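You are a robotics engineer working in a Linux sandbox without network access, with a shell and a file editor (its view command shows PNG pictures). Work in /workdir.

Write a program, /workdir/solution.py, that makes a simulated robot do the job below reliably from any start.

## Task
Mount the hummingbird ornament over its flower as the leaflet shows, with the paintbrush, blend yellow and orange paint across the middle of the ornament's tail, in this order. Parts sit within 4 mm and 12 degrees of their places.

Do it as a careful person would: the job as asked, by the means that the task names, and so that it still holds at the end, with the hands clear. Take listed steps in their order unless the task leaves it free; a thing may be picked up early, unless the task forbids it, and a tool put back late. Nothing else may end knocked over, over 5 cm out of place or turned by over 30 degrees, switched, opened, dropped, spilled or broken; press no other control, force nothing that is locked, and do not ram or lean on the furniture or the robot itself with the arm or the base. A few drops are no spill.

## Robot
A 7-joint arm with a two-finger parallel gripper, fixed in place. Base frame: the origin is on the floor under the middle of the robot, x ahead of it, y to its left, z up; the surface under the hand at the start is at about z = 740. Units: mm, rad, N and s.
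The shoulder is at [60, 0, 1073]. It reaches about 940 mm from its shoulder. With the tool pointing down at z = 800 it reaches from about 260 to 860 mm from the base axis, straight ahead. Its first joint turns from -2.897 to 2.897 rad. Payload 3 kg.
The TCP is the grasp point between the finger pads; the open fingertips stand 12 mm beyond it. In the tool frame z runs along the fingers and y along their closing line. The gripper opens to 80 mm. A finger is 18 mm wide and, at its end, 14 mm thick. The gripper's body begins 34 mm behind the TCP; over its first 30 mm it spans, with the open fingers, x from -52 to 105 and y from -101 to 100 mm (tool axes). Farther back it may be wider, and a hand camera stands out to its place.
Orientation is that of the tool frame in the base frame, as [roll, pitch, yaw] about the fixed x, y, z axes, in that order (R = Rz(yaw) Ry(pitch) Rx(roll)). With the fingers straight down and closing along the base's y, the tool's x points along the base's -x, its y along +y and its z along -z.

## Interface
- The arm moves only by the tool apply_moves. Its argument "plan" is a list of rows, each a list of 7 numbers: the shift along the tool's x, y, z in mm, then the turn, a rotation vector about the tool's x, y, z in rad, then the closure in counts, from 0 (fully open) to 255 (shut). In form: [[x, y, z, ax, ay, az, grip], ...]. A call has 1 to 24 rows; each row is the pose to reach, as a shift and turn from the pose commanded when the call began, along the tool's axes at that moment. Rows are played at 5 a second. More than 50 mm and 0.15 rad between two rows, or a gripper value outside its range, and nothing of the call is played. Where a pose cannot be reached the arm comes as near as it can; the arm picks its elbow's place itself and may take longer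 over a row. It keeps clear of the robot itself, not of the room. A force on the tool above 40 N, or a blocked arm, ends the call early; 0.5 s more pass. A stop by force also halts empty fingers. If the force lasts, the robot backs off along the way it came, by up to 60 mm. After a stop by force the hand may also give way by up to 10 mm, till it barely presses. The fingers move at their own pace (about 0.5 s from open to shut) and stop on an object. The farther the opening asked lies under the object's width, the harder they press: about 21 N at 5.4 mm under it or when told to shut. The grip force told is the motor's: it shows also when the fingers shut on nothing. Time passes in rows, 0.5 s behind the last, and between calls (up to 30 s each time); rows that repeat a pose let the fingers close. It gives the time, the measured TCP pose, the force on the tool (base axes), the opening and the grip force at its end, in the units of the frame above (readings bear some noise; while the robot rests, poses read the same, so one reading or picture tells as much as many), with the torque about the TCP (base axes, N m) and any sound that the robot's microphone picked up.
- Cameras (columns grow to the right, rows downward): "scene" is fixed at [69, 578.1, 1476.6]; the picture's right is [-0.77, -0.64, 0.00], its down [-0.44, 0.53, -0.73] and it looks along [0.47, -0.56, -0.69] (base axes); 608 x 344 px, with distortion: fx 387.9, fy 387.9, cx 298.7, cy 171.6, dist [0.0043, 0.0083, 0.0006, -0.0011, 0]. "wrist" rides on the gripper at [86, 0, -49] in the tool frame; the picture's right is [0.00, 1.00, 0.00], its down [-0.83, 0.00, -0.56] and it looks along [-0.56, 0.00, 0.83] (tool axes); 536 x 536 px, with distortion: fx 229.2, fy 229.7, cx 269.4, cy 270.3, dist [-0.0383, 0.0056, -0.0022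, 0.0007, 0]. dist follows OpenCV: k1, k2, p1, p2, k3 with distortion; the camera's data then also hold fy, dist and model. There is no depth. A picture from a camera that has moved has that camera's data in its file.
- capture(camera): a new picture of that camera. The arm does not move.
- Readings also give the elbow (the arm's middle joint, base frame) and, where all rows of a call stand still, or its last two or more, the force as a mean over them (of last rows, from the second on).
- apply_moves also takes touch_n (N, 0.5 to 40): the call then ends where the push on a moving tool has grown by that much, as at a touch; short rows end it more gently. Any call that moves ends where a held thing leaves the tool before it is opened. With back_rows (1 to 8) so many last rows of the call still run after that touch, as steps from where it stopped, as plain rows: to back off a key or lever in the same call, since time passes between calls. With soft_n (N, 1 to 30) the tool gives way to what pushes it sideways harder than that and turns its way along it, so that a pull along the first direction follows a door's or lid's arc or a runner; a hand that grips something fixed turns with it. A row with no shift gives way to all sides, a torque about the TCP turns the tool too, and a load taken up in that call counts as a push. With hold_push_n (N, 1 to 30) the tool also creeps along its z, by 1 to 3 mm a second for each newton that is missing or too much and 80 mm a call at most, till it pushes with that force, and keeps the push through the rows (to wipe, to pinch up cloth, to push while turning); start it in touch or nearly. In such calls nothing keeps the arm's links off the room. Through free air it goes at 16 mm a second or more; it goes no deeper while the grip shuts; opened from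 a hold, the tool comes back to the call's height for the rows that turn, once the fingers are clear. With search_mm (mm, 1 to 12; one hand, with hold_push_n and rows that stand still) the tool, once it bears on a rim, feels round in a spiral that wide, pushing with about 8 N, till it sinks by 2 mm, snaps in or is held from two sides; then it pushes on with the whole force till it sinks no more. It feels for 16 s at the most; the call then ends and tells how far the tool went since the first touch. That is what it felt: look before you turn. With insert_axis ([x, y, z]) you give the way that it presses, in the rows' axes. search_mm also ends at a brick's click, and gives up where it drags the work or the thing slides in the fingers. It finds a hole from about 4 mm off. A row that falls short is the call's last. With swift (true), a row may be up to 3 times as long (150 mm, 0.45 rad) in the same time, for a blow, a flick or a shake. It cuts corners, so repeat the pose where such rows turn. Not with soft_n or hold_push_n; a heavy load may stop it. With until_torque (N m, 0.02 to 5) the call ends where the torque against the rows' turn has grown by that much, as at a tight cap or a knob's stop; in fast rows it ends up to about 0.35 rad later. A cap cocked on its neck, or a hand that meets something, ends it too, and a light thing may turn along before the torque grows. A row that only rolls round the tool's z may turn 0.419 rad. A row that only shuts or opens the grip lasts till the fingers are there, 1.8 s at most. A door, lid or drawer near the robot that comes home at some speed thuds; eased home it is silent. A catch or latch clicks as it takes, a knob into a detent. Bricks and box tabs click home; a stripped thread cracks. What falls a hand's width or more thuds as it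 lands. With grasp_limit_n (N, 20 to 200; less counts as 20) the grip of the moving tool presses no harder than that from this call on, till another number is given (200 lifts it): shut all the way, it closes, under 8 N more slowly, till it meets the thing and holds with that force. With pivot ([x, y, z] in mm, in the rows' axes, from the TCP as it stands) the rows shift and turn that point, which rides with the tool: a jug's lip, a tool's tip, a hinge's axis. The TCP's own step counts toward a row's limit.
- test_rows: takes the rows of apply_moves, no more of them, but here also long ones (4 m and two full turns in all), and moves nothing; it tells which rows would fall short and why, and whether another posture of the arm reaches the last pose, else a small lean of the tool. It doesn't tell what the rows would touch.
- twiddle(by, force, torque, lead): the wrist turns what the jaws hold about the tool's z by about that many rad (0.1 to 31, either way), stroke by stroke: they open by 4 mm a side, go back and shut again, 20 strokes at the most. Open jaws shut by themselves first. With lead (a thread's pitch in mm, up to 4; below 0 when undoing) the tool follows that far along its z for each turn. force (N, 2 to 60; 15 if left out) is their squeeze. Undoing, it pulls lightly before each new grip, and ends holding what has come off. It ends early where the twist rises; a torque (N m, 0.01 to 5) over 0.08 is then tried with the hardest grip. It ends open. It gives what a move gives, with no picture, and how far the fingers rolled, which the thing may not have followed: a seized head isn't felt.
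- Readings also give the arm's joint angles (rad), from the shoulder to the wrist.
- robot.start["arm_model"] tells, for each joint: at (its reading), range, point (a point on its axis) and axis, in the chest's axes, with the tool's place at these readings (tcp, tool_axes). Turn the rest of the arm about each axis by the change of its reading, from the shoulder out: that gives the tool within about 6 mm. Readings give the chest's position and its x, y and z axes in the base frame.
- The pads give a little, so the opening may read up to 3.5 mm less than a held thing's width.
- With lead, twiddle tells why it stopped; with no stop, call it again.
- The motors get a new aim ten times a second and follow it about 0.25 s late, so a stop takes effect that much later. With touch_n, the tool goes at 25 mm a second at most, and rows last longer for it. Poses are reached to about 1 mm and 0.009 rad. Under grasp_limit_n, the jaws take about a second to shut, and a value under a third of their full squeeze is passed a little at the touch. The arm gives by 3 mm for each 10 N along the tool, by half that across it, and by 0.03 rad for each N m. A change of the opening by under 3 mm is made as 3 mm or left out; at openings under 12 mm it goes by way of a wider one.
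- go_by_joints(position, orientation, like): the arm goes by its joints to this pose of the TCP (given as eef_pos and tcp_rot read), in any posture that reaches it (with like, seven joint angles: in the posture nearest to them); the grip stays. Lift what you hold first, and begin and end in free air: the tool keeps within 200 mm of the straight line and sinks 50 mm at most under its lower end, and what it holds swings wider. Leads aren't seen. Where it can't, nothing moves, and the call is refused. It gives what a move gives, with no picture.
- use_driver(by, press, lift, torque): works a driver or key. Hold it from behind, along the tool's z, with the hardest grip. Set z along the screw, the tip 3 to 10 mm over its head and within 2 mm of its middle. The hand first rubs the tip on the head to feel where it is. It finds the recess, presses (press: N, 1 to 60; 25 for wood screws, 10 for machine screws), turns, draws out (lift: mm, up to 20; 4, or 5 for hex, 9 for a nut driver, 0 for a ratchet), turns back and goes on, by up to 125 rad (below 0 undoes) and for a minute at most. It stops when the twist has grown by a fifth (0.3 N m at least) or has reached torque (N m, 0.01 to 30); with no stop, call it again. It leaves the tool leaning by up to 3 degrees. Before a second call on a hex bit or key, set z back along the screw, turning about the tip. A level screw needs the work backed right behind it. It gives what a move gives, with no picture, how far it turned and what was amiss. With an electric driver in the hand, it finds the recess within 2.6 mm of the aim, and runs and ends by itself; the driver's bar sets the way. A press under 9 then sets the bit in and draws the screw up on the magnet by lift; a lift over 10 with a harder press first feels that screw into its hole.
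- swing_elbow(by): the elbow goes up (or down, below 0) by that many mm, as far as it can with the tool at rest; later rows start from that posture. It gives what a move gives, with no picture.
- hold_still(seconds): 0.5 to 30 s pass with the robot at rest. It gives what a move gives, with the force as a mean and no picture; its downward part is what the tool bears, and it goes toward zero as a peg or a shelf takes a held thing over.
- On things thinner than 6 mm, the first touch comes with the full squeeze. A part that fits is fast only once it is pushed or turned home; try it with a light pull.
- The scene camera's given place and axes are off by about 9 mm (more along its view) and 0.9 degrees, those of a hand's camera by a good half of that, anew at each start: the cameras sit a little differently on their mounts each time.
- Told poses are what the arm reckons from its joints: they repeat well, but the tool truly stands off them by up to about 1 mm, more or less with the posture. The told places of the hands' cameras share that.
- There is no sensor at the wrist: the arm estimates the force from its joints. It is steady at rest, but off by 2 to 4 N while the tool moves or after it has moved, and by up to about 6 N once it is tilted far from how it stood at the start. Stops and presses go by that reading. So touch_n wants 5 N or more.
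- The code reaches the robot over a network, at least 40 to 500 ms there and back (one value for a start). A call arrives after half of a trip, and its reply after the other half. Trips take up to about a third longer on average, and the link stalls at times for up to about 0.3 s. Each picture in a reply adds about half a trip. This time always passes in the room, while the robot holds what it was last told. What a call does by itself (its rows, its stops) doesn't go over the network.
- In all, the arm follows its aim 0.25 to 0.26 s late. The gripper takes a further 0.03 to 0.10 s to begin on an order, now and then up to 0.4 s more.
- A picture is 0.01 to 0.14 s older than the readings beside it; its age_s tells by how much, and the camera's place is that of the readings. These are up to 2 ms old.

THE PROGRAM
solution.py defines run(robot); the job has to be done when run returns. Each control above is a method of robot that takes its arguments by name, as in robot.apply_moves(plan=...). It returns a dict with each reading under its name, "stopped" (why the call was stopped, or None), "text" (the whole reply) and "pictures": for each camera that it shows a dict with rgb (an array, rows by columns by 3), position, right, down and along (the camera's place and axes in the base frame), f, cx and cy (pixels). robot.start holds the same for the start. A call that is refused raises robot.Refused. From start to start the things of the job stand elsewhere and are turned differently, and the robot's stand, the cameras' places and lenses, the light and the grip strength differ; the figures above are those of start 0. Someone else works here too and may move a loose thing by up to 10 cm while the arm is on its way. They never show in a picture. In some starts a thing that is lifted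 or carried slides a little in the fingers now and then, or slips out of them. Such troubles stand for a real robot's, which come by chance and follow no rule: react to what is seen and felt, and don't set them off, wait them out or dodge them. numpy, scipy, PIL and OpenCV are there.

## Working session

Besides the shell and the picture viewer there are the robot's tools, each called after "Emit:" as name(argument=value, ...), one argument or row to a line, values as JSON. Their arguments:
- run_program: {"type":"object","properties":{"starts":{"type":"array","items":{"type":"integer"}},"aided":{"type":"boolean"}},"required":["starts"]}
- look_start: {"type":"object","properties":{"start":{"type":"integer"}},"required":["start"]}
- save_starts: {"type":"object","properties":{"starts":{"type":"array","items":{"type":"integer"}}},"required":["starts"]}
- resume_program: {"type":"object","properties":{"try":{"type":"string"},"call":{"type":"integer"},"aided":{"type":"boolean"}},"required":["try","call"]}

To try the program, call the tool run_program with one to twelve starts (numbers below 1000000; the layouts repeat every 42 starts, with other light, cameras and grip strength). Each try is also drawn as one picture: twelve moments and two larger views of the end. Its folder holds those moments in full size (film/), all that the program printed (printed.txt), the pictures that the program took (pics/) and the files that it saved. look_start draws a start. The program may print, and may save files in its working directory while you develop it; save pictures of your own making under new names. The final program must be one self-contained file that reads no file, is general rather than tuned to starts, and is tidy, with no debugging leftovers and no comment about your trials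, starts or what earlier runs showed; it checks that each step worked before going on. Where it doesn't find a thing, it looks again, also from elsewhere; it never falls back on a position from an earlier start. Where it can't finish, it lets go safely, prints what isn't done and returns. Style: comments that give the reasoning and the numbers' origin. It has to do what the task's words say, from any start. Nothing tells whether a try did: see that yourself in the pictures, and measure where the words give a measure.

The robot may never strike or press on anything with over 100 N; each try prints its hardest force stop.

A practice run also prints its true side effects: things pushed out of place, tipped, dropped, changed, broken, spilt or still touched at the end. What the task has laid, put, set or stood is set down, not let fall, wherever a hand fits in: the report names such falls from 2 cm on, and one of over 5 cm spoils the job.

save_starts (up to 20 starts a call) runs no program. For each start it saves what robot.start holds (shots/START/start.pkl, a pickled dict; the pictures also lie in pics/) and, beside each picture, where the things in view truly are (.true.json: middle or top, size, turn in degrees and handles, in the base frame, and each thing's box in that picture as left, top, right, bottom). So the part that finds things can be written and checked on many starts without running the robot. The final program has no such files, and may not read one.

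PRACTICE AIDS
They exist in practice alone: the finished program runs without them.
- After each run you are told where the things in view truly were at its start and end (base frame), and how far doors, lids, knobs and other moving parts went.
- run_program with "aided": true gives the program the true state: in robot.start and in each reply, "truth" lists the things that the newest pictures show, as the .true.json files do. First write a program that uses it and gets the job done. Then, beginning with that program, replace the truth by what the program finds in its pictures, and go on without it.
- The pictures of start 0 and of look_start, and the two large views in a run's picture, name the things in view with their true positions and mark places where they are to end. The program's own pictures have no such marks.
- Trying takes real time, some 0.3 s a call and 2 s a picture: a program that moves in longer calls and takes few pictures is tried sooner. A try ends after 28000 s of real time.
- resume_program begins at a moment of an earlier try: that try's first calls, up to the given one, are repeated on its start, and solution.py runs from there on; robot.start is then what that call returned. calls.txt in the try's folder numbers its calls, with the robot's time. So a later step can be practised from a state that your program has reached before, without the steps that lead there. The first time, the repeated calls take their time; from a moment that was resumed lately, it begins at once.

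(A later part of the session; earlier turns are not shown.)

Emit:
run_program(
  starts=[95,66,75,127,164,165,130,133],
  aided=true,
)

```text
start 95: the program ran to its end; ended at 745 s after 385 calls; force stops 0; side effects: none; picture: runs/028_start95/film.png
truly, at the start (base frame, mm): slate plinth middle [366.0, 609.0, 750.0], turned -109.0 degrees; oak post middle [205.0, 690.0, 789.0], turned 0.0 degrees; flower stem middle [255.0, 690.0, 778.0], turned 0.0 degrees; clay leaf middle [157.0, 508.0, 746.0], turned -163.0 degrees; clay leaf middle [35.0, 820.0, 746.0], turned -68.0 degrees; clay flower middle [491.0, 467.0, 755.0], turned -93.0 degrees; hummingbird ornament middle [41.0, 569.0, 758.0], turned 69.0 degrees; paintbrush middle [547.0, 618.0, 753.0], turned -2.0 degrees
truly, at the end (base frame, mm): slate plinth middle [366.0, 609.0, 750.0], turned -109.0 degrees; oak post middle [382.0, 641.0, 789.0], turned -18.0 degrees; clay leaf middle [342.0, 562.0, 766.0], turned -107.0 degrees; clay leaf middle [328.0, 589.0, 778.0], turned 162.0 degrees; clay flower middle [347.0, 583.0, 815.0], turned 161.0 degrees; hummingbird ornament middle [381.0, 632.0, 849.0], turned -109.0 degrees; paintbrush middle [547.0, 618.0, 753.0], turned -2.0 degrees; drying block middle [181.0, 689.0, 749.0], turned -1.0 degrees; paint dish middle [538.0, 639.0, 745.0], turned 107.0 degrees; leaflet middle [395.0, 880.0, 873.0], turned -11.0 degrees
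    WATCH moved brush 16 | Could not paint the tail yellow: the hand cannot get at the brush. | Could not paint the tail yellow: the hand cannot get at the brush. | Could not paint the tail yellow: the hand cannot get at the brush. | Could not paint the tail yellow: the brush is not where it was. | Could not paint the tail yellow: the hand cannot get at the brush. | Could not paint the tail yellow: the hand cannot get at the brush. | Could not paint the tail yellow: the brush is not where it was. | Could not paint the tail yellow: the hand cannot get at the brush. | Could not paint the tail yellow: the brush is not where it was. | Could not paint the tail yellow: the hand cannot get at the brush. | Not done: paint the tail yellow; paint the tail orange; check the ornament | pictures 175 real 967 robot 744.4 {'post': 1, 'stem': 1, 'lower leaf': 1, 'upper leaf': 1, 'flower': 1, 'bird': 1} FINAL flow 1.5 t2 orna 0.5 t0 l2 2.1 t6

start 66: the program ran to its end; ended at 1837 s after 864 calls; force stops 0; side effects: none; picture: runs/028_start66/film.png
truly, at the start (base frame, mm): slate plinth middle [409.0, 685.0, 750.0], turned 90.0 degrees; oak post middle [236.0, 735.0, 789.0], turned 11.0 degrees; flower stem middle [286.0, 744.0, 778.0], turned 11.0 degrees; clay leaf middle [151.0, 558.0, 746.0], turned -89.0 degrees; clay leaf middle [276.0, 519.0, 746.0], turned -11.0 degrees; clay flower middle [367.0, 513.0, 755.0], turned -161.0 degrees; hummingbird ornament middle [126.0, 760.0, 763.0], turned -160.0 degrees; paintbrush middle [607.0, 523.0, 751.0], turned 107.0 degrees; paint dish middle [612.0, 559.0, 745.0], turned 123.0 degrees
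truly, at the end (base frame, mm): slate plinth middle [409.0, 685.0, 750.0], turned 90.0 degrees; oak post middle [403.0, 650.0, 789.0], turned -180.0 degrees; flower stem middle [417.0, 716.0, 778.0], turned 91.0 degrees; clay leaf middle [438.0, 716.0, 778.0], turned 1.0 degrees; clay leaf middle [416.0, 737.0, 766.0], turned 92.0 degrees; clay flower middle [275.0, 476.0, 754.0], turned -112.0 degrees; hummingbird ornament middle [127.0, 760.0, 763.0], turned -159.0 degrees; paintbrush middle [607.0, 523.0, 751.0], turned 107.0 degrees; drying block middle [213.0, 731.0, 749.0], turned 11.0 degrees; paint dish middle [612.0, 559.0, 745.0], turned 123.0 degrees; leaflet middle [487.0, 958.0, 873.0], turned 5.0 degrees
47  | PUT DOWN flower #563  | PUT DOWN flower #579  | PUT DOWN flower #595  | PUT DOWN flower #611  | Could not mount the flower: the flower cannot be held as it has to be. | PUT DOWN flower #628  | PUT DOWN flower #644  | PUT DOWN flower #660  | PUT DOWN flower #676  | PUT DOWN flower #692  | Could not mount the flower: the flower cannot be held as it has to be. | PUT DOWN flower #709  | PUT DOWN flower #726  | PUT DOWN flower #742  | PUT DOWN flower #758  | PUT DOWN flower #775  | Could not mount the flower: the flower cannot be held as it has to be. | PUT DOWN flower #792  | PUT DOWN flower #808  | PUT DOWN flower #824  | PUT DOWN flower #840  | PUT DOWN flower #856  | Could not mount the flower: the flower cannot be held as it has to be. | Not done: mount the flower; mount the bird; paint the tail yellow; paint the tail orange; check the ornament | pictures 273 real 2011 robot 1836.6 {'post': 1, 'stem': 1, 'lower leaf': 1, 'upper leaf': 1} FINAL flow 285.5 t67 orna 305.7 t39 l2 1.8 t6

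start 75: the program ran to its end; ended at 593 s after 279 calls; force stops 0; side effects: none; picture: runs/028_start75/film.png
truly, at the start (base frame, mm): slate plinth middle [702.0, 52.0, 750.0], turned -22.0 degrees; oak post middle [723.0, 220.0, 789.0], turned -104.0 degrees; flower stem middle [711.0, 171.0, 778.0], turned -104.0 degrees; clay leaf middle [507.0, 267.0, 746.0], turned 48.0 degrees; clay leaf middle [522.0, 31.0, 746.0], turned 172.0 degrees; clay flower middle [687.0, 414.0, 755.0], turned 123.0 degrees; hummingbird ornament middle [810.0, 409.0, 758.0], turned -110.0 degrees; paintbrush middle [624.0, -69.0, 745.0], turned 161.0 degrees; paint dish middle [575.0, -146.0, 745.0], turned -32.0 degrees; brush rest middle [670.0, -280.0, 750.0], turned 0.0 degrees
truly, at the end (base frame, mm): slate plinth middle [702.0, 52.0, 750.0], turned -22.0 degrees; oak post middle [671.0, 70.0, 789.0], turned -22.0 degrees; clay leaf middle [720.0, 12.0, 778.0], turned -112.0 degrees; clay leaf middle [747.0, 25.0, 766.0], turned -22.0 degrees; clay flower middle [727.0, 30.0, 815.0], turned 159.0 degrees; hummingbird ornament middle [679.0, 69.0, 849.0], turned -22.0 degrees; paintbrush middle [624.0, -69.0, 745.0], turned 161.0 degrees; paint dish middle [568.0, -142.0, 745.0], turned -31.0 degrees; drying block middle [729.0, 244.0, 749.0], turned -104.0 degrees; leaflet middle [962.0, 129.0, 873.0], turned -86.0 degrees; brush rest middle [670.0, -280.0, 750.0], turned 0.0 degrees
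PUT DOWN brush #260  | The ornament is mounted and its tail painted. | pictures 98 real 811 robot 592.8 {'post': 1, 'stem': 1, 'lower leaf': 1, 'upper leaf': 1, 'flower': 1, 'bird': 3, 'yellow': 1, 'orange': 2} FINAL flow 3.1 t3 orna 0.7 t0 l2 2.9 t8

start 127: the program ran to its end; ended at 153 s after 74 calls; force stops 0; side effects: none; picture: runs/028_start127/film.png
truly, at the start (base frame, mm): slate plinth middle [508.0, 260.0, 750.0], turned -38.0 degrees; oak post middle [537.0, 600.0, 789.0], turned -42.0 degrees; flower stem middle [574.0, 567.0, 778.0], turned -42.0 degrees; clay leaf middle [513.0, 478.0, 746.0], turned -165.0 degrees; clay leaf middle [551.0, 411.0, 746.0], turned 18.0 degrees; clay flower middle [321.0, 254.0, 755.0], turned 140.0 degrees; hummingbird ornament middle [323.0, 662.0, 758.0], turned 178.0 degrees; paintbrush middle [725.0, 204.0, 754.0], turned 174.0 degrees; brush rest middle [813.0, 134.0, 750.0], turned 45.0 degrees
truly, at the end (base frame, mm): slate plinth middle [508.0, 260.0, 750.0], turned -38.0 degrees; oak post middle [537.0, 600.0, 789.0], turned -42.0 degrees; flower stem middle [574.0, 567.0, 778.0], turned -42.0 degrees; clay leaf middle [513.0, 478.0, 746.0], turned -165.0 degrees; clay leaf middle [551.0, 411.0, 746.0], turned 18.0 degrees; clay flower middle [321.0, 254.0, 755.0], turned 140.0 degrees; hummingbird ornament middle [323.0, 662.0, 758.0], turned 178.0 degrees; paintbrush middle [725.0, 204.0, 754.0], turned 174.0 degrees; paint dish middle [748.0, 254.0, 745.0], turned 42.0 degrees
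Could not mount the post: the hand cannot get at the post. | Could not mount the post: the hand cannot get at the post. | Could not mount the post: the hand cannot get at the post. | Could not mount the post: the hand cannot get at the post. | Could not mount the post: the hand cannot get at the post. | Could not mount the post: the hand cannot get at the post. | Could not mount the post: the hand cannot get at the post. | Could not mount the post: the hand cannot get at the post. | Could not mount the post: the hand cannot get at the post. | Could not mount the post: the hand cannot get at the post. | Not done: mount the post; mount the stem; mount the lower leaf; mount the upper leaf; mount the flower; mount  | pictures 32 real 217 robot 153.0 {} FINAL flow 215.9 t0 orna 425.2 t51 l2 198.3 t0

start 164: the program ran to its end; ended at 702 s after 313 calls; force stops 0; side effects: none; picture: runs/028_start164/film.png
truly, at the start (base frame, mm): slate plinth middle [456.0, 335.0, 750.0], turned -151.0 degrees; oak post middle [441.0, 620.0, 789.0], turned -40.0 degrees; flower stem middle [479.0, 587.0, 778.0], turned -40.0 degrees; clay leaf middle [388.0, 490.0, 746.0], turned -169.0 degrees; clay leaf middle [260.0, 551.0, 746.0], turned -113.0 degrees; clay flower middle [551.0, 238.0, 755.0], turned 55.0 degrees; hummingbird ornament middle [395.0, 743.0, 758.0], turned 9.0 degrees; paintbrush middle [719.0, 279.0, 754.0], turned 74.0 degrees; brush rest middle [743.0, 205.0, 750.0], turned 45.0 degrees; paint dish middle [672.0, 312.0, 745.0], turned 41.0 degrees
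truly, at the end (base frame, mm): slate plinth middle [456.0, 335.0, 750.0], turned -151.0 degrees; oak post middle [489.0, 348.0, 789.0], turned -61.0 degrees; clay leaf middle [406.0, 317.0, 766.0], turned -151.0 degrees; clay leaf middle [414.0, 346.0, 778.0], turned 119.0 degrees; clay flower middle [423.0, 330.0, 815.0], turned 119.0 degrees; hummingbird ornament middle [483.0, 342.0, 849.0], turned -155.0 degrees; paintbrush middle [719.0, 279.0, 754.0], turned 73.0 degrees; paint dish middle [666.0, 311.0, 745.0], turned 42.0 degrees; drying block middle [422.0, 636.0, 749.0], turned -40.0 degrees
PUT DOWN brush #275  | Could not put the brush back: the brush cannot be put back as it is held. | PUT DOWN brush #292  | The ornament is mounted and its tail painted. | pictures 103 real 935 robot 702.1 {'post': 1, 'stem': 1, 'lower leaf': 1, 'upper leaf': 1, 'flower': 1, 'bird': 1, 'yellow': 1, 'orange': 3} FINAL flow 3.6 t3 orna 0.0 t0 l2 2.5 t7

start 165: the program ran to its end; ended at 718 s after 361 calls; force stops 0; side effects: none; picture: runs/028_start165/film.png
truly, at the start (base frame, mm): slate plinth middle [6.0, 557.0, 750.0], turned -35.0 degrees; oak post middle [106.0, 724.0, 789.0], turned 0.0 degrees; flower stem middle [156.0, 724.0, 778.0], turned 0.0 degrees; clay leaf middle [248.0, 641.0, 746.0], turned 0.0 degrees; clay leaf middle [342.0, 619.0, 746.0], turned -139.0 degrees; clay flower middle [375.0, 517.0, 755.0], turned 172.0 degrees; hummingbird ornament middle [-7.0, 795.0, 761.0], turned -33.0 degrees; paintbrush middle [542.0, 562.0, 753.0], turned 66.0 degrees; paint dish middle [500.0, 563.0, 745.0], turned 104.0 degrees
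truly, at the end (base frame, mm): slate plinth middle [6.0, 557.0, 750.0], turned -35.0 degrees; oak post middle [-20.0, 582.0, 789.0], turned -34.0 degrees; clay leaf middle [44.0, 520.0, 766.0], turned -35.0 degrees; clay leaf middle [15.0, 514.0, 778.0], turned -125.0 degrees; clay flower middle [25.0, 531.0, 815.0], turned -125.0 degrees; hummingbird ornament middle [-12.0, 579.0, 849.0], turned -33.0 degrees; paintbrush middle [541.0, 562.0, 753.0], turned 66.0 degrees; drying block middle [81.0, 723.0, 749.0], turned -1.0 degrees
PUT DOWN post #95  | Could not mount the post: the post does not find its seat. | PUT DOWN brush #341  | The ornament is mounted and its tail painted. | pictures 126 real 1021 robot 718.3 {'post': 17, 'stem': 1, 'lower leaf': 1, 'upper leaf': 1, 'flower': 3, 'bird': 2, 'yellow': 1, 'orange': 1} FINAL flow 2.5 t3 orna 0.8 t0 l2 2.8 t8

start 130: the program ran to its end; ended at 672 s after 307 calls; force stops 0; side effects: none; picture: runs/028_start130/film.png
truly, at the start (base frame, mm): slate plinth middle [482.0, 139.0, 750.0], turned -120.0 degrees; oak post middle [715.0, 339.0, 789.0], turned -89.0 degrees; flower stem middle [716.0, 289.0, 778.0], turned -89.0 degrees; clay leaf middle [603.0, 385.0, 746.0], turned 63.0 degrees; clay leaf middle [472.0, 435.0, 746.0], turned -50.0 degrees; clay flower middle [621.0, 80.0, 755.0], turned 16.0 degrees; hummingbird ornament middle [784.0, 481.0, 758.0], turned -52.0 degrees; paintbrush middle [728.0, -256.0, 745.0], turned 30.0 degrees; paint dish middle [526.0, -38.0, 745.0], turned -7.0 degrees; brush rest middle [620.0, -180.0, 750.0], turned 0.0 degrees
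truly, at the end (base frame, mm): slate plinth middle [482.0, 139.0, 750.0], turned -120.0 degrees; oak post middle [504.0, 166.0, 789.0], turned -120.0 degrees; clay leaf middle [450.0, 97.0, 766.0], turned -119.0 degrees; clay leaf middle [441.0, 126.0, 778.0], turned 151.0 degrees; clay flower middle [460.0, 116.0, 815.0], turned 59.0 degrees; hummingbird ornament middle [502.0, 159.0, 849.0], turned -120.0 degrees; paintbrush middle [728.0, -256.0, 745.0], turned 30.0 degrees; paint dish middle [517.0, -35.0, 745.0], turned -6.0 degrees
PUT DOWN bird #156  | PUT DOWN brush #286  | The ornament is mounted and its tail painted. | pictures 104 real 897 robot 672.0 {'post': 1, 'stem': 1, 'lower leaf': 1, 'upper leaf': 1, 'flower': 1, 'bird': 2, 'yellow': 1, 'orange': 2} FINAL flow 0.5 t0 orna 0.5 t0 l2 2.0 t5

start 133: the program ran to its end; ended at 736 s after 343 calls; force stops 0; side effects: none; picture: runs/028_start133/film.png
truly, at the start (base frame, mm): slate plinth middle [657.0, 83.0, 750.0], turned 82.0 degrees; oak post middle [738.0, 325.0, 789.0], turned -76.0 degrees; flower stem middle [750.0, 276.0, 778.0], turned -76.0 degrees; clay leaf middle [454.0, 453.0, 746.0], turned -43.0 degrees; clay leaf middle [628.0, 268.0, 746.0], turned 128.0 degrees; clay flower middle [431.0, 160.0, 755.0], turned -85.0 degrees; hummingbird ornament middle [711.0, 456.0, 773.0], turned 29.0 degrees; paintbrush middle [522.0, 67.0, 745.0], turned 76.0 degrees; drying block middle [732.0, 349.0, 749.0], turned -76.0 degrees; paint dish middle [647.0, -103.0, 745.0], turned -9.0 degrees; leaflet middle [879.0, 0.0, 873.0], turned -79.0 degrees
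truly, at the end (base frame, mm): slate plinth middle [657.0, 83.0, 750.0], turned 82.0 degrees; oak post middle [647.0, 49.0, 789.0], turned 82.0 degrees; clay leaf middle [691.0, 109.0, 778.0], turned -8.0 degrees; clay leaf middle [673.0, 133.0, 766.0], turned 82.0 degrees; clay flower middle [672.0, 111.0, 815.0], turned -98.0 degrees; hummingbird ornament middle [646.0, 56.0, 849.0], turned 82.0 degrees; paintbrush middle [522.0, 66.0, 745.0], turned 76.0 degrees; paint dish middle [642.0, -99.0, 745.0], turned -9.0 degrees; leaflet middle [879.0, 0.0, 873.0], turned -79.0 degrees; drying block middle [732.0, 350.0, 749.0], turned -76.0 degrees; brush rest middle [620.0, -230.0, 750.0], turned 0.0 degrees
    WATCH moved post 19 | PUT DOWN brush #239  | PUT DOWN brush #299  | Could not put the brush back: the brush cannot be put back as it is held. | PUT DOWN brush #318  | The ornament is mounted and its tail painted. | pictures 125 real 942 robot 736.0 {'post': 1, 'stem': 1, 'lower leaf': 1, 'upper leaf': 1, 'flower': 2, 'bird': 1, 'yellow': 1, 'orange': 1} FINAL flow 3.2 t3 orna 1.3 t0 l2 2.6 t8
```

```bash
cd /workdir; head -12 runs/028_start127/trace.txt | cut -c1-170; echo; awk '/PAINT/{f=1} f' runs/028_start95/trace.txt | grep -v -E "sight|off " | cut -c1-170 | head -24; echo; awk '/found flower/{f=1} f' runs/028_start66/trace.txt | cut -c1-170 | head -40; cat dev/f3.py
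```

```text
  overview p 0
bearings 11 cam [-3.28, 3.74, -10.82] [-0.5, -0.0, -0.5] missing []
found post p12 [538.0, 599.0, 781.0] tilt 179 truth d[0.8, -0.6, -7.6] yaw-42.0 tilt0 z[744.0, 834.0]
Could not mount the post: the hand cannot get at the post.
found post p14 [538.0, 600.0, 782.0] tilt 179 truth d[0.9, -0.3, -7.3] yaw-42.0 tilt0 z[744.0, 834.0]
Could not mount the post: the hand cannot get at the post.
found post p16 [538.0, 599.0, 782.0] tilt 179 truth d[0.7, -0.5, -6.9] yaw-42.0 tilt0 z[744.0, 834.0]
Could not mount the post: the hand cannot get at the post.
found post p18 [538.0, 599.0, 782.0] tilt 179 truth d[0.7, -0.6, -7.3] yaw-42.0 tilt0 z[744.0, 834.0]
Could not mount the post: the hand cannot get at the post.
found post p20 [537.0, 600.0, 782.0] tilt 180 truth d[0.4, -0.2, -7.0] yaw-42.0 tilt0 z[744.0, 834.0]
Could not mount the post: the hand cannot get at the post.

PAINT yellow # 165
    PLINTH True [0.26, -2.24, 0.0] [0.0, 0.0, 0.1]
found dish p70 [538.0, 641.0, 744.0] tilt 0 truth d[-0.4, 2.4, -0.5] yaw107.0 tilt0 z[740.0, 749.0]
found brush p72 [550.0, 626.0, 744.0] tilt 1 truth d[3.4, 7.9, -8.9] yaw-2.0 tilt3 z[746.0, 759.0]
Could not paint the tail yellow: the hand cannot get at the brush.
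PAINT yellow # 189
found dish p81 [540.0, 642.0, 744.0] tilt 0 truth d[1.9, 2.9, -0.5] yaw107.0 tilt0 z[740.0, 749.0]
found brush p83 [551.0, 626.0, 746.0] tilt 1 truth d[3.9, 7.7, -7.4] yaw-2.0 tilt3 z[746.0, 759.0]
Could not paint the tail yellow: the hand cannot get at the brush.
PAINT yellow # 210
found dish p92 [540.0, 642.0, 744.0] tilt 0 truth d[1.9, 3.3, -0.5] yaw107.0 tilt0 z[740.0, 749.0]
found brush p94 [551.0, 624.0, 746.0] tilt 3 truth d[4.1, 6.3, -6.6] yaw-2.0 tilt3 z[746.0, 759.0]
Could not paint the tail yellow: the hand cannot get at the brush.
PAINT yellow # 231
found dish p103 [539.0, 642.0, 744.0] tilt 0 truth d[0.9, 3.0, -0.5] yaw107.0 tilt0 z[740.0, 749.0]
found brush p105 [551.0, 624.0, 748.0] tilt 4 truth d[3.9, 5.8, -4.9] yaw-2.0 tilt3 z[746.0, 759.0]
  take brush #251 at [-15.7, 0.0, 9.8] z [0.17, 0.0, -0.98] y [0.0, -1.0, 0.0]
Could not paint the tail yellow: the brush is not where it was.
PAINT yellow # 255
found dish p115 [540.0, 642.0, 744.0] tilt 0 truth d[1.9, 3.4, -0.5] yaw107.0 tilt0 z[740.0, 749.0]
found brush p117 [551.0, 626.0, 745.0] tilt 1 truth d[4.0, 7.7, -8.4] yaw-2.0 tilt3 z[746.0, 759.0]
Could not paint the tail yellow: the hand cannot get at the brush.
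PAINT yellow # 276
found dish p126 [539.0, 643.0, 744.0] tilt 0 truth d[0.5, 4.1, -0.5] yaw107.0 tilt0 z[740.0, 749.0]

found flower p44 [367.0, 513.0, 755.0] tilt 0 truth d[-0.3, 0.0, 0.4] yaw-161.0 tilt0 z[740.0, 770.0]
  take flower #123 at [0.0, 0.0, 27.0] z [0.07, -0.16, -0.98] y [0.92, 0.38, 0.0]
Could not mount the flower: the flower is not where it was.
found flower p48 [315.0, 597.0, 754.0] tilt 67 truth d[-0.1, -0.6, 0.4] yaw-120.0 tilt67 z[728.0, 780.0]
  take flower #133 at [-6.0, -6.0, 9.1] z [0.66, 0.66, -0.34] y [0.71, -0.71, 0.0]
    #140 1 {'grasp_limit_n': 25.0} -> z760.0 gap22.0 F[2.0, 0.6, 0.9] 
  PUT DOWN flower #141 [262.58, 467.28, 751.38] [-53.6, 49.0, -27.2]
    grip p51 q0.91 [-0.2, 0.4] -0.3 truth d[-0.2, -0.8, 0.2] yaw-64.0 tilt72 z[755.0, 816.0] 
    #144 17 {'touch_n': 5.5} -> z761.6 gap22.0 F[1.3, -1.7, 2.0] stopped in row 17: the force on the tool changed by as much as was ask
found flower p53 [277.0, 471.0, 754.0] tilt 67 truth d[-0.3, 0.1, 0.1] yaw-64.0 tilt67 z[728.0, 780.0]
  take flower #150 at [4.0, 4.0, 8.1] z [-0.66, -0.66, -0.34] y [-0.71, 0.71, 0.0]
    #156 1 {'grasp_limit_n': 25.0} -> z756.8 gap21.4 F[1.5, -1.8, 1.2] 
  PUT DOWN flower #157 [287.79, 480.45, 749.84] [36.2, -53.9, -19.3]
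    grip p56 q0.95 [-0.2, 0.4] -0.2 truth d[0.2, 0.2, -0.6] yaw113.0 tilt65 z[760.0, 814.0] 
    #161 18 {'touch_n': 5.5} -> z756.7 gap21.4 F[2.2, -2.1, 3.4] stopped in row 18: the force on the tool changed by as much as was ask
found flower p58 [274.0, 474.0, 754.0] tilt 68 truth d[-0.6, -0.5, 0.3] yaw113.0 tilt67 z[728.0, 780.0]
  take flower #167 at [4.2, 4.2, 7.0] z [-0.7, -0.7, -0.17] y [-0.71, 0.71, 0.0]
    #173 1 {'grasp_limit_n': 25.0} -> z757.3 gap21.8 F[2.2, -1.5, 0.9] 
  PUT DOWN flower #174 [287.79, 480.45, 749.84] [36.2, -53.9, -19.3]
    grip p61 q0.93 [-0.3, 0.1] 0.2 truth d[0.0, -0.2, -0.3] yaw114.0 tilt64 z[760.0, 812.0] 
    #177 18 {'touch_n': 5.5} -> z757.3 gap21.8 F[2.9, -1.9, 2.6] stopped in row 18: the force on the tool changed by as much as was ask
found flower p63 [275.0, 474.0, 754.0] tilt 67 truth d[-0.7, -0.6, 0.4] yaw114.0 tilt67 z[728.0, 780.0]
  take flower #183 at [4.2, 4.2, 7.0] z [-0.7, -0.7, -0.17] y [-0.71, 0.71, 0.0]
    #189 1 {'grasp_limit_n': 25.0} -> z757.1 gap21.6 F[1.8, 0.0, 2.0] 
  PUT DOWN flower #190 [287.79, 480.45, 749.84] [36.2, -53.9, -19.3]
    grip p66 q0.91 [-0.3, 0.2] 0.2 truth d[-0.3, -0.5, 0.2] yaw113.0 tilt65 z[759.0, 811.0] 
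    #193 17 {'touch_n': 5.5} -> z757.0 gap21.6 F[1.3, -1.2, 2.6] stopped in row 17: the force on the tool changed by as much as was ask
found flower p68 [275.0, 475.0, 755.0] tilt 67 truth d[-0.5, -0.8, 0.6] yaw113.0 tilt67 z[728.0, 780.0]
  take flower #199 at [4.2, 4.2, 7.0] z [-0.7, -0.7, -0.17] y [-0.71, 0.71, 0.0]
    #205 1 {'grasp_limit_n': 25.0} -> z756.8 gap21.6 F[1.1, -0.1, 0.9] 
  PUT DOWN flower #206 [287.79, 480.45, 749.84] [36.2, -53.9, -19.3]
    grip p71 q0.92 [-0.1, 0.5] -0.1 truth d[-0.6, -0.4, -0.0] yaw113.0 tilt65 z[760.0, 812.0] 
    #209 18 {'touch_n': 5.5} -> z756.9 gap21.6 F[2.8, -1.1, 2.0] stopped in row 18: the force on the tool changed by as much as was ask
Could not mount the flower: the flower cannot be held as it has to be.
found flower p73 [274.0, 474.0, 754.0] tilt 67 truth d[-1.1, -1.0, 0.0] yaw114.0 tilt67 z[728.0, 780.0]
  take flower #216 at [4.2, 4.2, 7.0] z [-0.7, -0.7, -0.17] y [-0.71, 0.71, 0.0]
    #222 1 {'grasp_limit_n': 25.0} -> z756.3 gap21.6 F[1.3, -0.2, -0.5] 
  PUT DOWN flower #223 [287.79, 480.45, 749.84] [36.2, -53.9, -19.3]
    grip p76 q0.92 [-0.2, 0.1] 0.1 truth d[0.2, -0.5, -0.3] yaw114.0 tilt65 z[761.0, 813.0] 
    #226 18 {'touch_n': 5.5} -> z756.3 gap21.6 F[1.1, -1.6, 1.3] stopped in row 18: the force on the tool changed by as much as was ask
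__name__='x'
exec(open('/workdir/dev/ld.py').read())
L=pickle.load(open('runs/023_start17/log.pkl','rb')); l=L[-3]
J=Painter.__new__(Painter); sc=J.scene=Scene([69,578,1476]); sc.poses=dict(l['poses']); sc.fixtures=l['fixtures']; sc.table=ConvexHull(l['table']); J.held=None
J.arm=type('A',(),{})(); J.arm.mount=Mount(l['told']); sc.mounted=list(l['mounted'])
t=time.time(); o=J.grasp_options('flower'); print(time.time()-t,len(o),[(round(c,2),(sc.poses['flower']@g.tool)[:3,2].round(2).tolist()) for c,g in o[:4]])
t=time.time(); o=J.grasp_options('flower'); print(time.time()-t)
g,T=J.plan_resting('flower',o,J.mounting_use('flower')); print(T.round(2))
pts=sc.cloud(); P=sc.poses['flower']@g.tool@shift(z=-45); print(len(find_route(tcp(l['last']),P,lambda T: clearance(T,g.opening,pts))))
```

View /workdir/runs/028_start127/film.png

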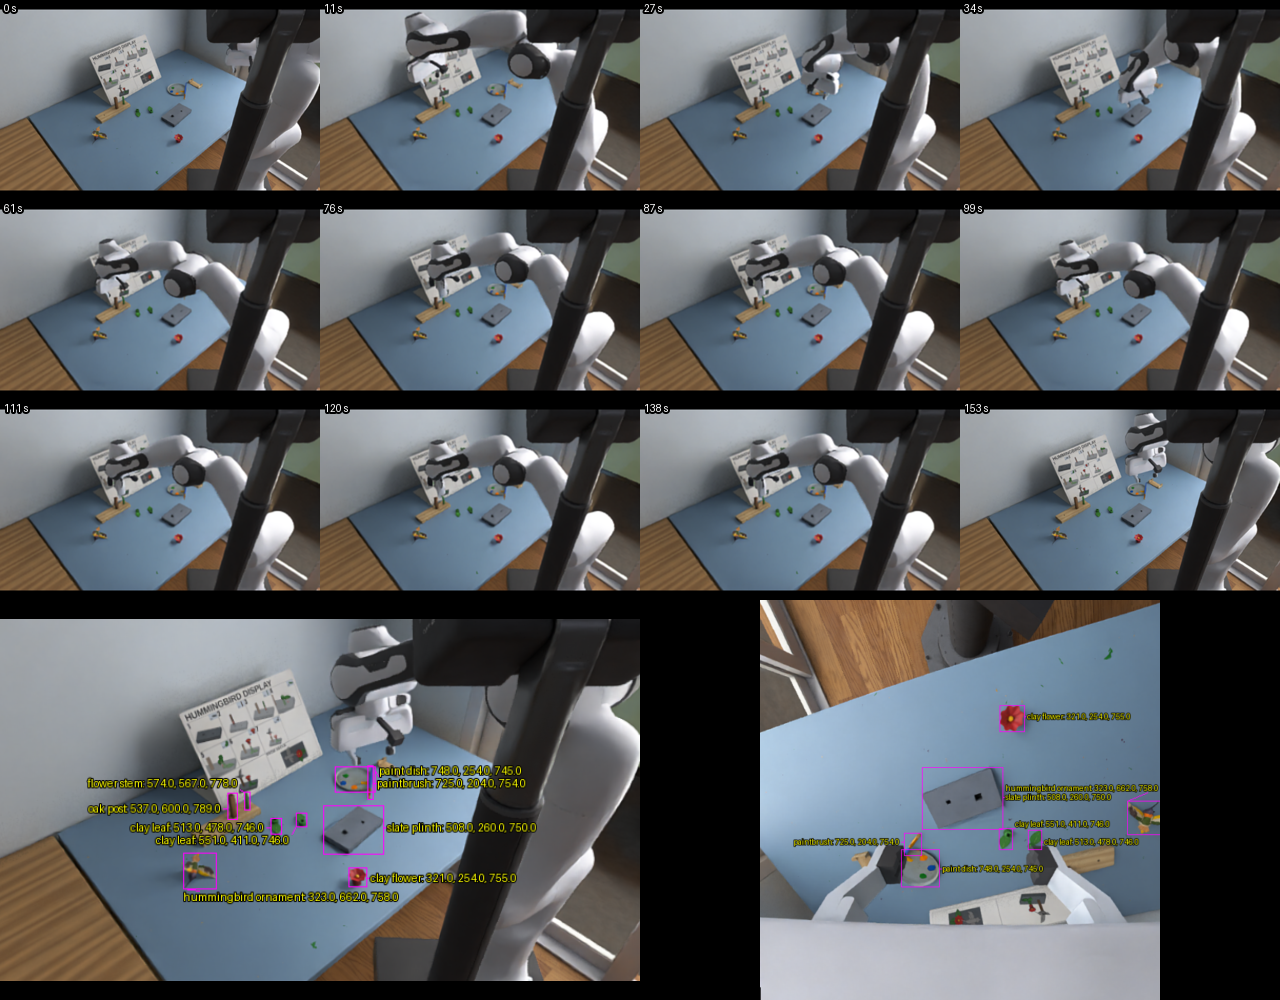

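```bash
cd /workdir && python3 dev/v3.py 028_start127 11,12,14 130 1.8 3 268; cp dev/a.png dev/b1.png; python3 dev/v3.py 028_start95 71,72,83 200 1.17 3 268; python3 -c "
import cv2,numpy as np
cv2.imwrite('dev/a.png',np.vstack([cv2.imread('dev/'+f)[:,:1400] for f in ('b1.png','a.png')]))"; sed -n 90,214p src/50_colour.py
```

```text
    def best_views(self, point, radius, count=4):
        """The views that show most of the surroundings of a point, and show them largest."""
        around = point + rings((0, 0.4 * radius), (0, radius), sides=6)
        worth = [sample(view.unhidden(), view.project(around)).mean() ** 2
                 / np.linalg.norm(point - view.camera[:3, 3]) for view in self.views]
        return [self.views[k] for k in np.argsort(worth)[::-1][:count] if worth[k] > 0]

    def agreement(self, shape, poses, views=None):
        """For each pose, how well the shape's patches fit their colours; 1 at best."""
        poses = np.asarray(poses)
        total = sum(weight * self.at(name, points @ np.swapaxes(poses[..., :3, :3], -1, -2)
                                     + poses[..., None, :3, 3], views).mean(-1)
                    for name, points, weight in shape.patches)
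        return total / sum(max(patch[2], 0) for patch in shape.patches)


# ---------------------------------------------------------------------------------------------
# Searching for things. Blobs of a thing's colour give places, a set of turns gives poses at
# each place, random steps improve the best of those, and the edges settle the rest.
# ---------------------------------------------------------------------------------------------

RANDOM = np.random.default_rng(0)
FLAT = np.array([1, 1, 0, 0, 0, 1.0])       # the freedoms of a thing that slides on the table
FREE = np.ones(6)
YAWS = np.array([turn(k * 10 * DEG * Z) for k in range(36)])


def blobs(evidence, shape, centre, reach, height, allowed, count):
    """The places within reach of a centre where most of the shape's main colour is seen."""
    cell = 4.0 if shape.radius < 150 else 12.0
    axis = np.arange(-reach, reach + 1, cell)
    points = grid(centre[0] + axis, centre[1] + axis, height)
    inside = allowed(points) & (np.linalg.norm(points[:, :2] - centre[:2], axis=1) <= reach)
    seen = np.zeros(len(points), np.float32)
    seen[inside] = evidence.at(shape.colour, points[inside]) ** 2
    seen = cv2.GaussianBlur(seen.reshape(len(axis), -1), (0, 0), 0.35 * shape.radius / cell).ravel() * inside
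    places = []
    while len(places) < count and seen.max() > 0.02:
        places.append(points[seen.argmax()])
        seen[np.linalg.norm(points - places[-1], axis=1) < 0.6 * shape.radius] = 0
    return places


def improve(score, poses, middle, spread, axes=np.eye(3)):
    """Lets each pose climb to a better score by random steps of shrinking size.

    spread is the first step's size along and about the axes, which pass through middle."""
    poses = np.array(poses)
    best, rows = score(poses), np.arange(len(poses))
    for scale in np.geomspace(1, 0.08, 10):
        steps = RANDOM.normal(size=(len(poses), 40, 6)) * spread * scale
        turns = Rotation.from_rotvec(steps[..., 3:].reshape(-1, 3) @ axes.T).as_matrix()
        tried = np.repeat(poses[:, None], 40, 1)
        centres = tried[..., :3, :3] @ middle + tried[..., :3, 3] + steps[..., :3] @ axes.T
        tried[..., :3, :3] = turns.reshape(len(poses), 40, 3, 3) @ tried[..., :3, :3]
        tried[..., :3, 3] = centres - tried[..., :3, :3] @ middle
        scores = score(tried)
        winner = scores.argmax(1)
        better = scores[rows, winner] > best
        poses[better], best[better] = tried[rows, winner][better], scores[rows, winner][better]
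    return poses, best


def settle(evidence, shape, T, freedom, views=None, reaches=(5, 4, 3, 2, 2)):
    """Fits a pose to the edges. Returns it with its quality: the mean of the colours' agreement
    and the edges' support."""
    views = evidence.best_views(apply(T, shape.middle), shape.radius) if views is None else views
    T, support = fit(views, shape, T, freedom * (4, 4, 4, 0.1, 0.1, 0.1), pose(apply(T, shape.middle)),
                     evidence.known, reaches)
    return T, (support + float(evidence.agreement(shape, T, views))) / 2


def search(evidence, shape, places, stance=None, freedom=FREE):
    """The best pose at one of the places and its quality. stance is a pose whose tilt and height
    the search begins with; without one the thing may lie any way."""
    middle, found = shape.patches[0][1].mean(0), []
    kept, placed = (20, FREE) if stance is None else (4, FLAT)
    for place in places:
        views = evidence.best_views(place, shape.radius)
        if not views:
            continue
        poses = ALL_TURNS.copy() if stance is None else YAWS @ stance
        poses[:, :3, 3] += (place - poses[:, :3, :3] @ middle - poses[:, :3, 3]) * placed[:3]

        def score(poses):
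            return evidence.agreement(shape, poses, views)

        starts = []
        for k in np.argsort(-score(poses)):
            if all(np.trace(poses[k, :3, :3].T @ T[:3, :3]) < 1 + 2 * math.cos(0.5) for T in starts):
                starts.append(poses[k])
                if len(starts) == kept:
                    break
        spread = freedom * np.repeat([0.15 * shape.radius, 0.15], 3)
        found += [(value, T, views) for T, value in zip(*improve(score, starts, middle, spread))]
    found.sort(key=lambda option: -option[0])
    settled = [settle(evidence, shape, T, freedom, views) for value, T, views in found[:kept + 2]
               if value > 0.8 * found[0][0]]
    return max(settled, key=lambda option: option[1], default=(None, 0.0))


def survey_targets(evidence, offset):
    """Places for overview pictures, (point, azimuth, tilt), over table that the views show.

    There has to be table to either side of the hand too, as a wall may stand at its edge."""
    patch = grid(range(-150, 51, 20), range(-30, 31, 20), 0)
    targets = []
    for radius, tilt, azimuths in [(450, 10 * DEG, range(-90, 91, 30)), (760, 25 * DEG, range(-100, 101, 20))]:
        for azimuth in np.array(azimuths) * DEG + offset:
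            place = shift(SHOULDER[0], 0, TABLE) @ turn(azimuth * Z) @ shift(radius)
            if all(evidence.at("table", apply(place, patch + side * Y)).mean() > 0.25 for side in (-130, 130)):
                targets.append((place[:3, 3], azimuth, tilt))
    return targets


def table_outline(evidence):
    """The corners of the table top: the convex hull of the largest stretch of its colour."""
    axis = np.arange(-1300, 1301, 10.0)
    points = grid(axis, axis, TABLE)
    mask = (evidence.at("table", points) > 0.7).reshape(len(axis), -1).astype(np.uint8)
    mask = cv2.morphologyEx(mask, cv2.MORPH_OPEN, np.ones((3, 3), np.uint8))
    _, labels, stats, _ = cv2.connectedComponentsWithStats(mask)
    top = points[labels.ravel() == 1 + stats[1:, cv2.CC_STAT_AREA].argmax(), :2]
    return ConvexHull(top)
```

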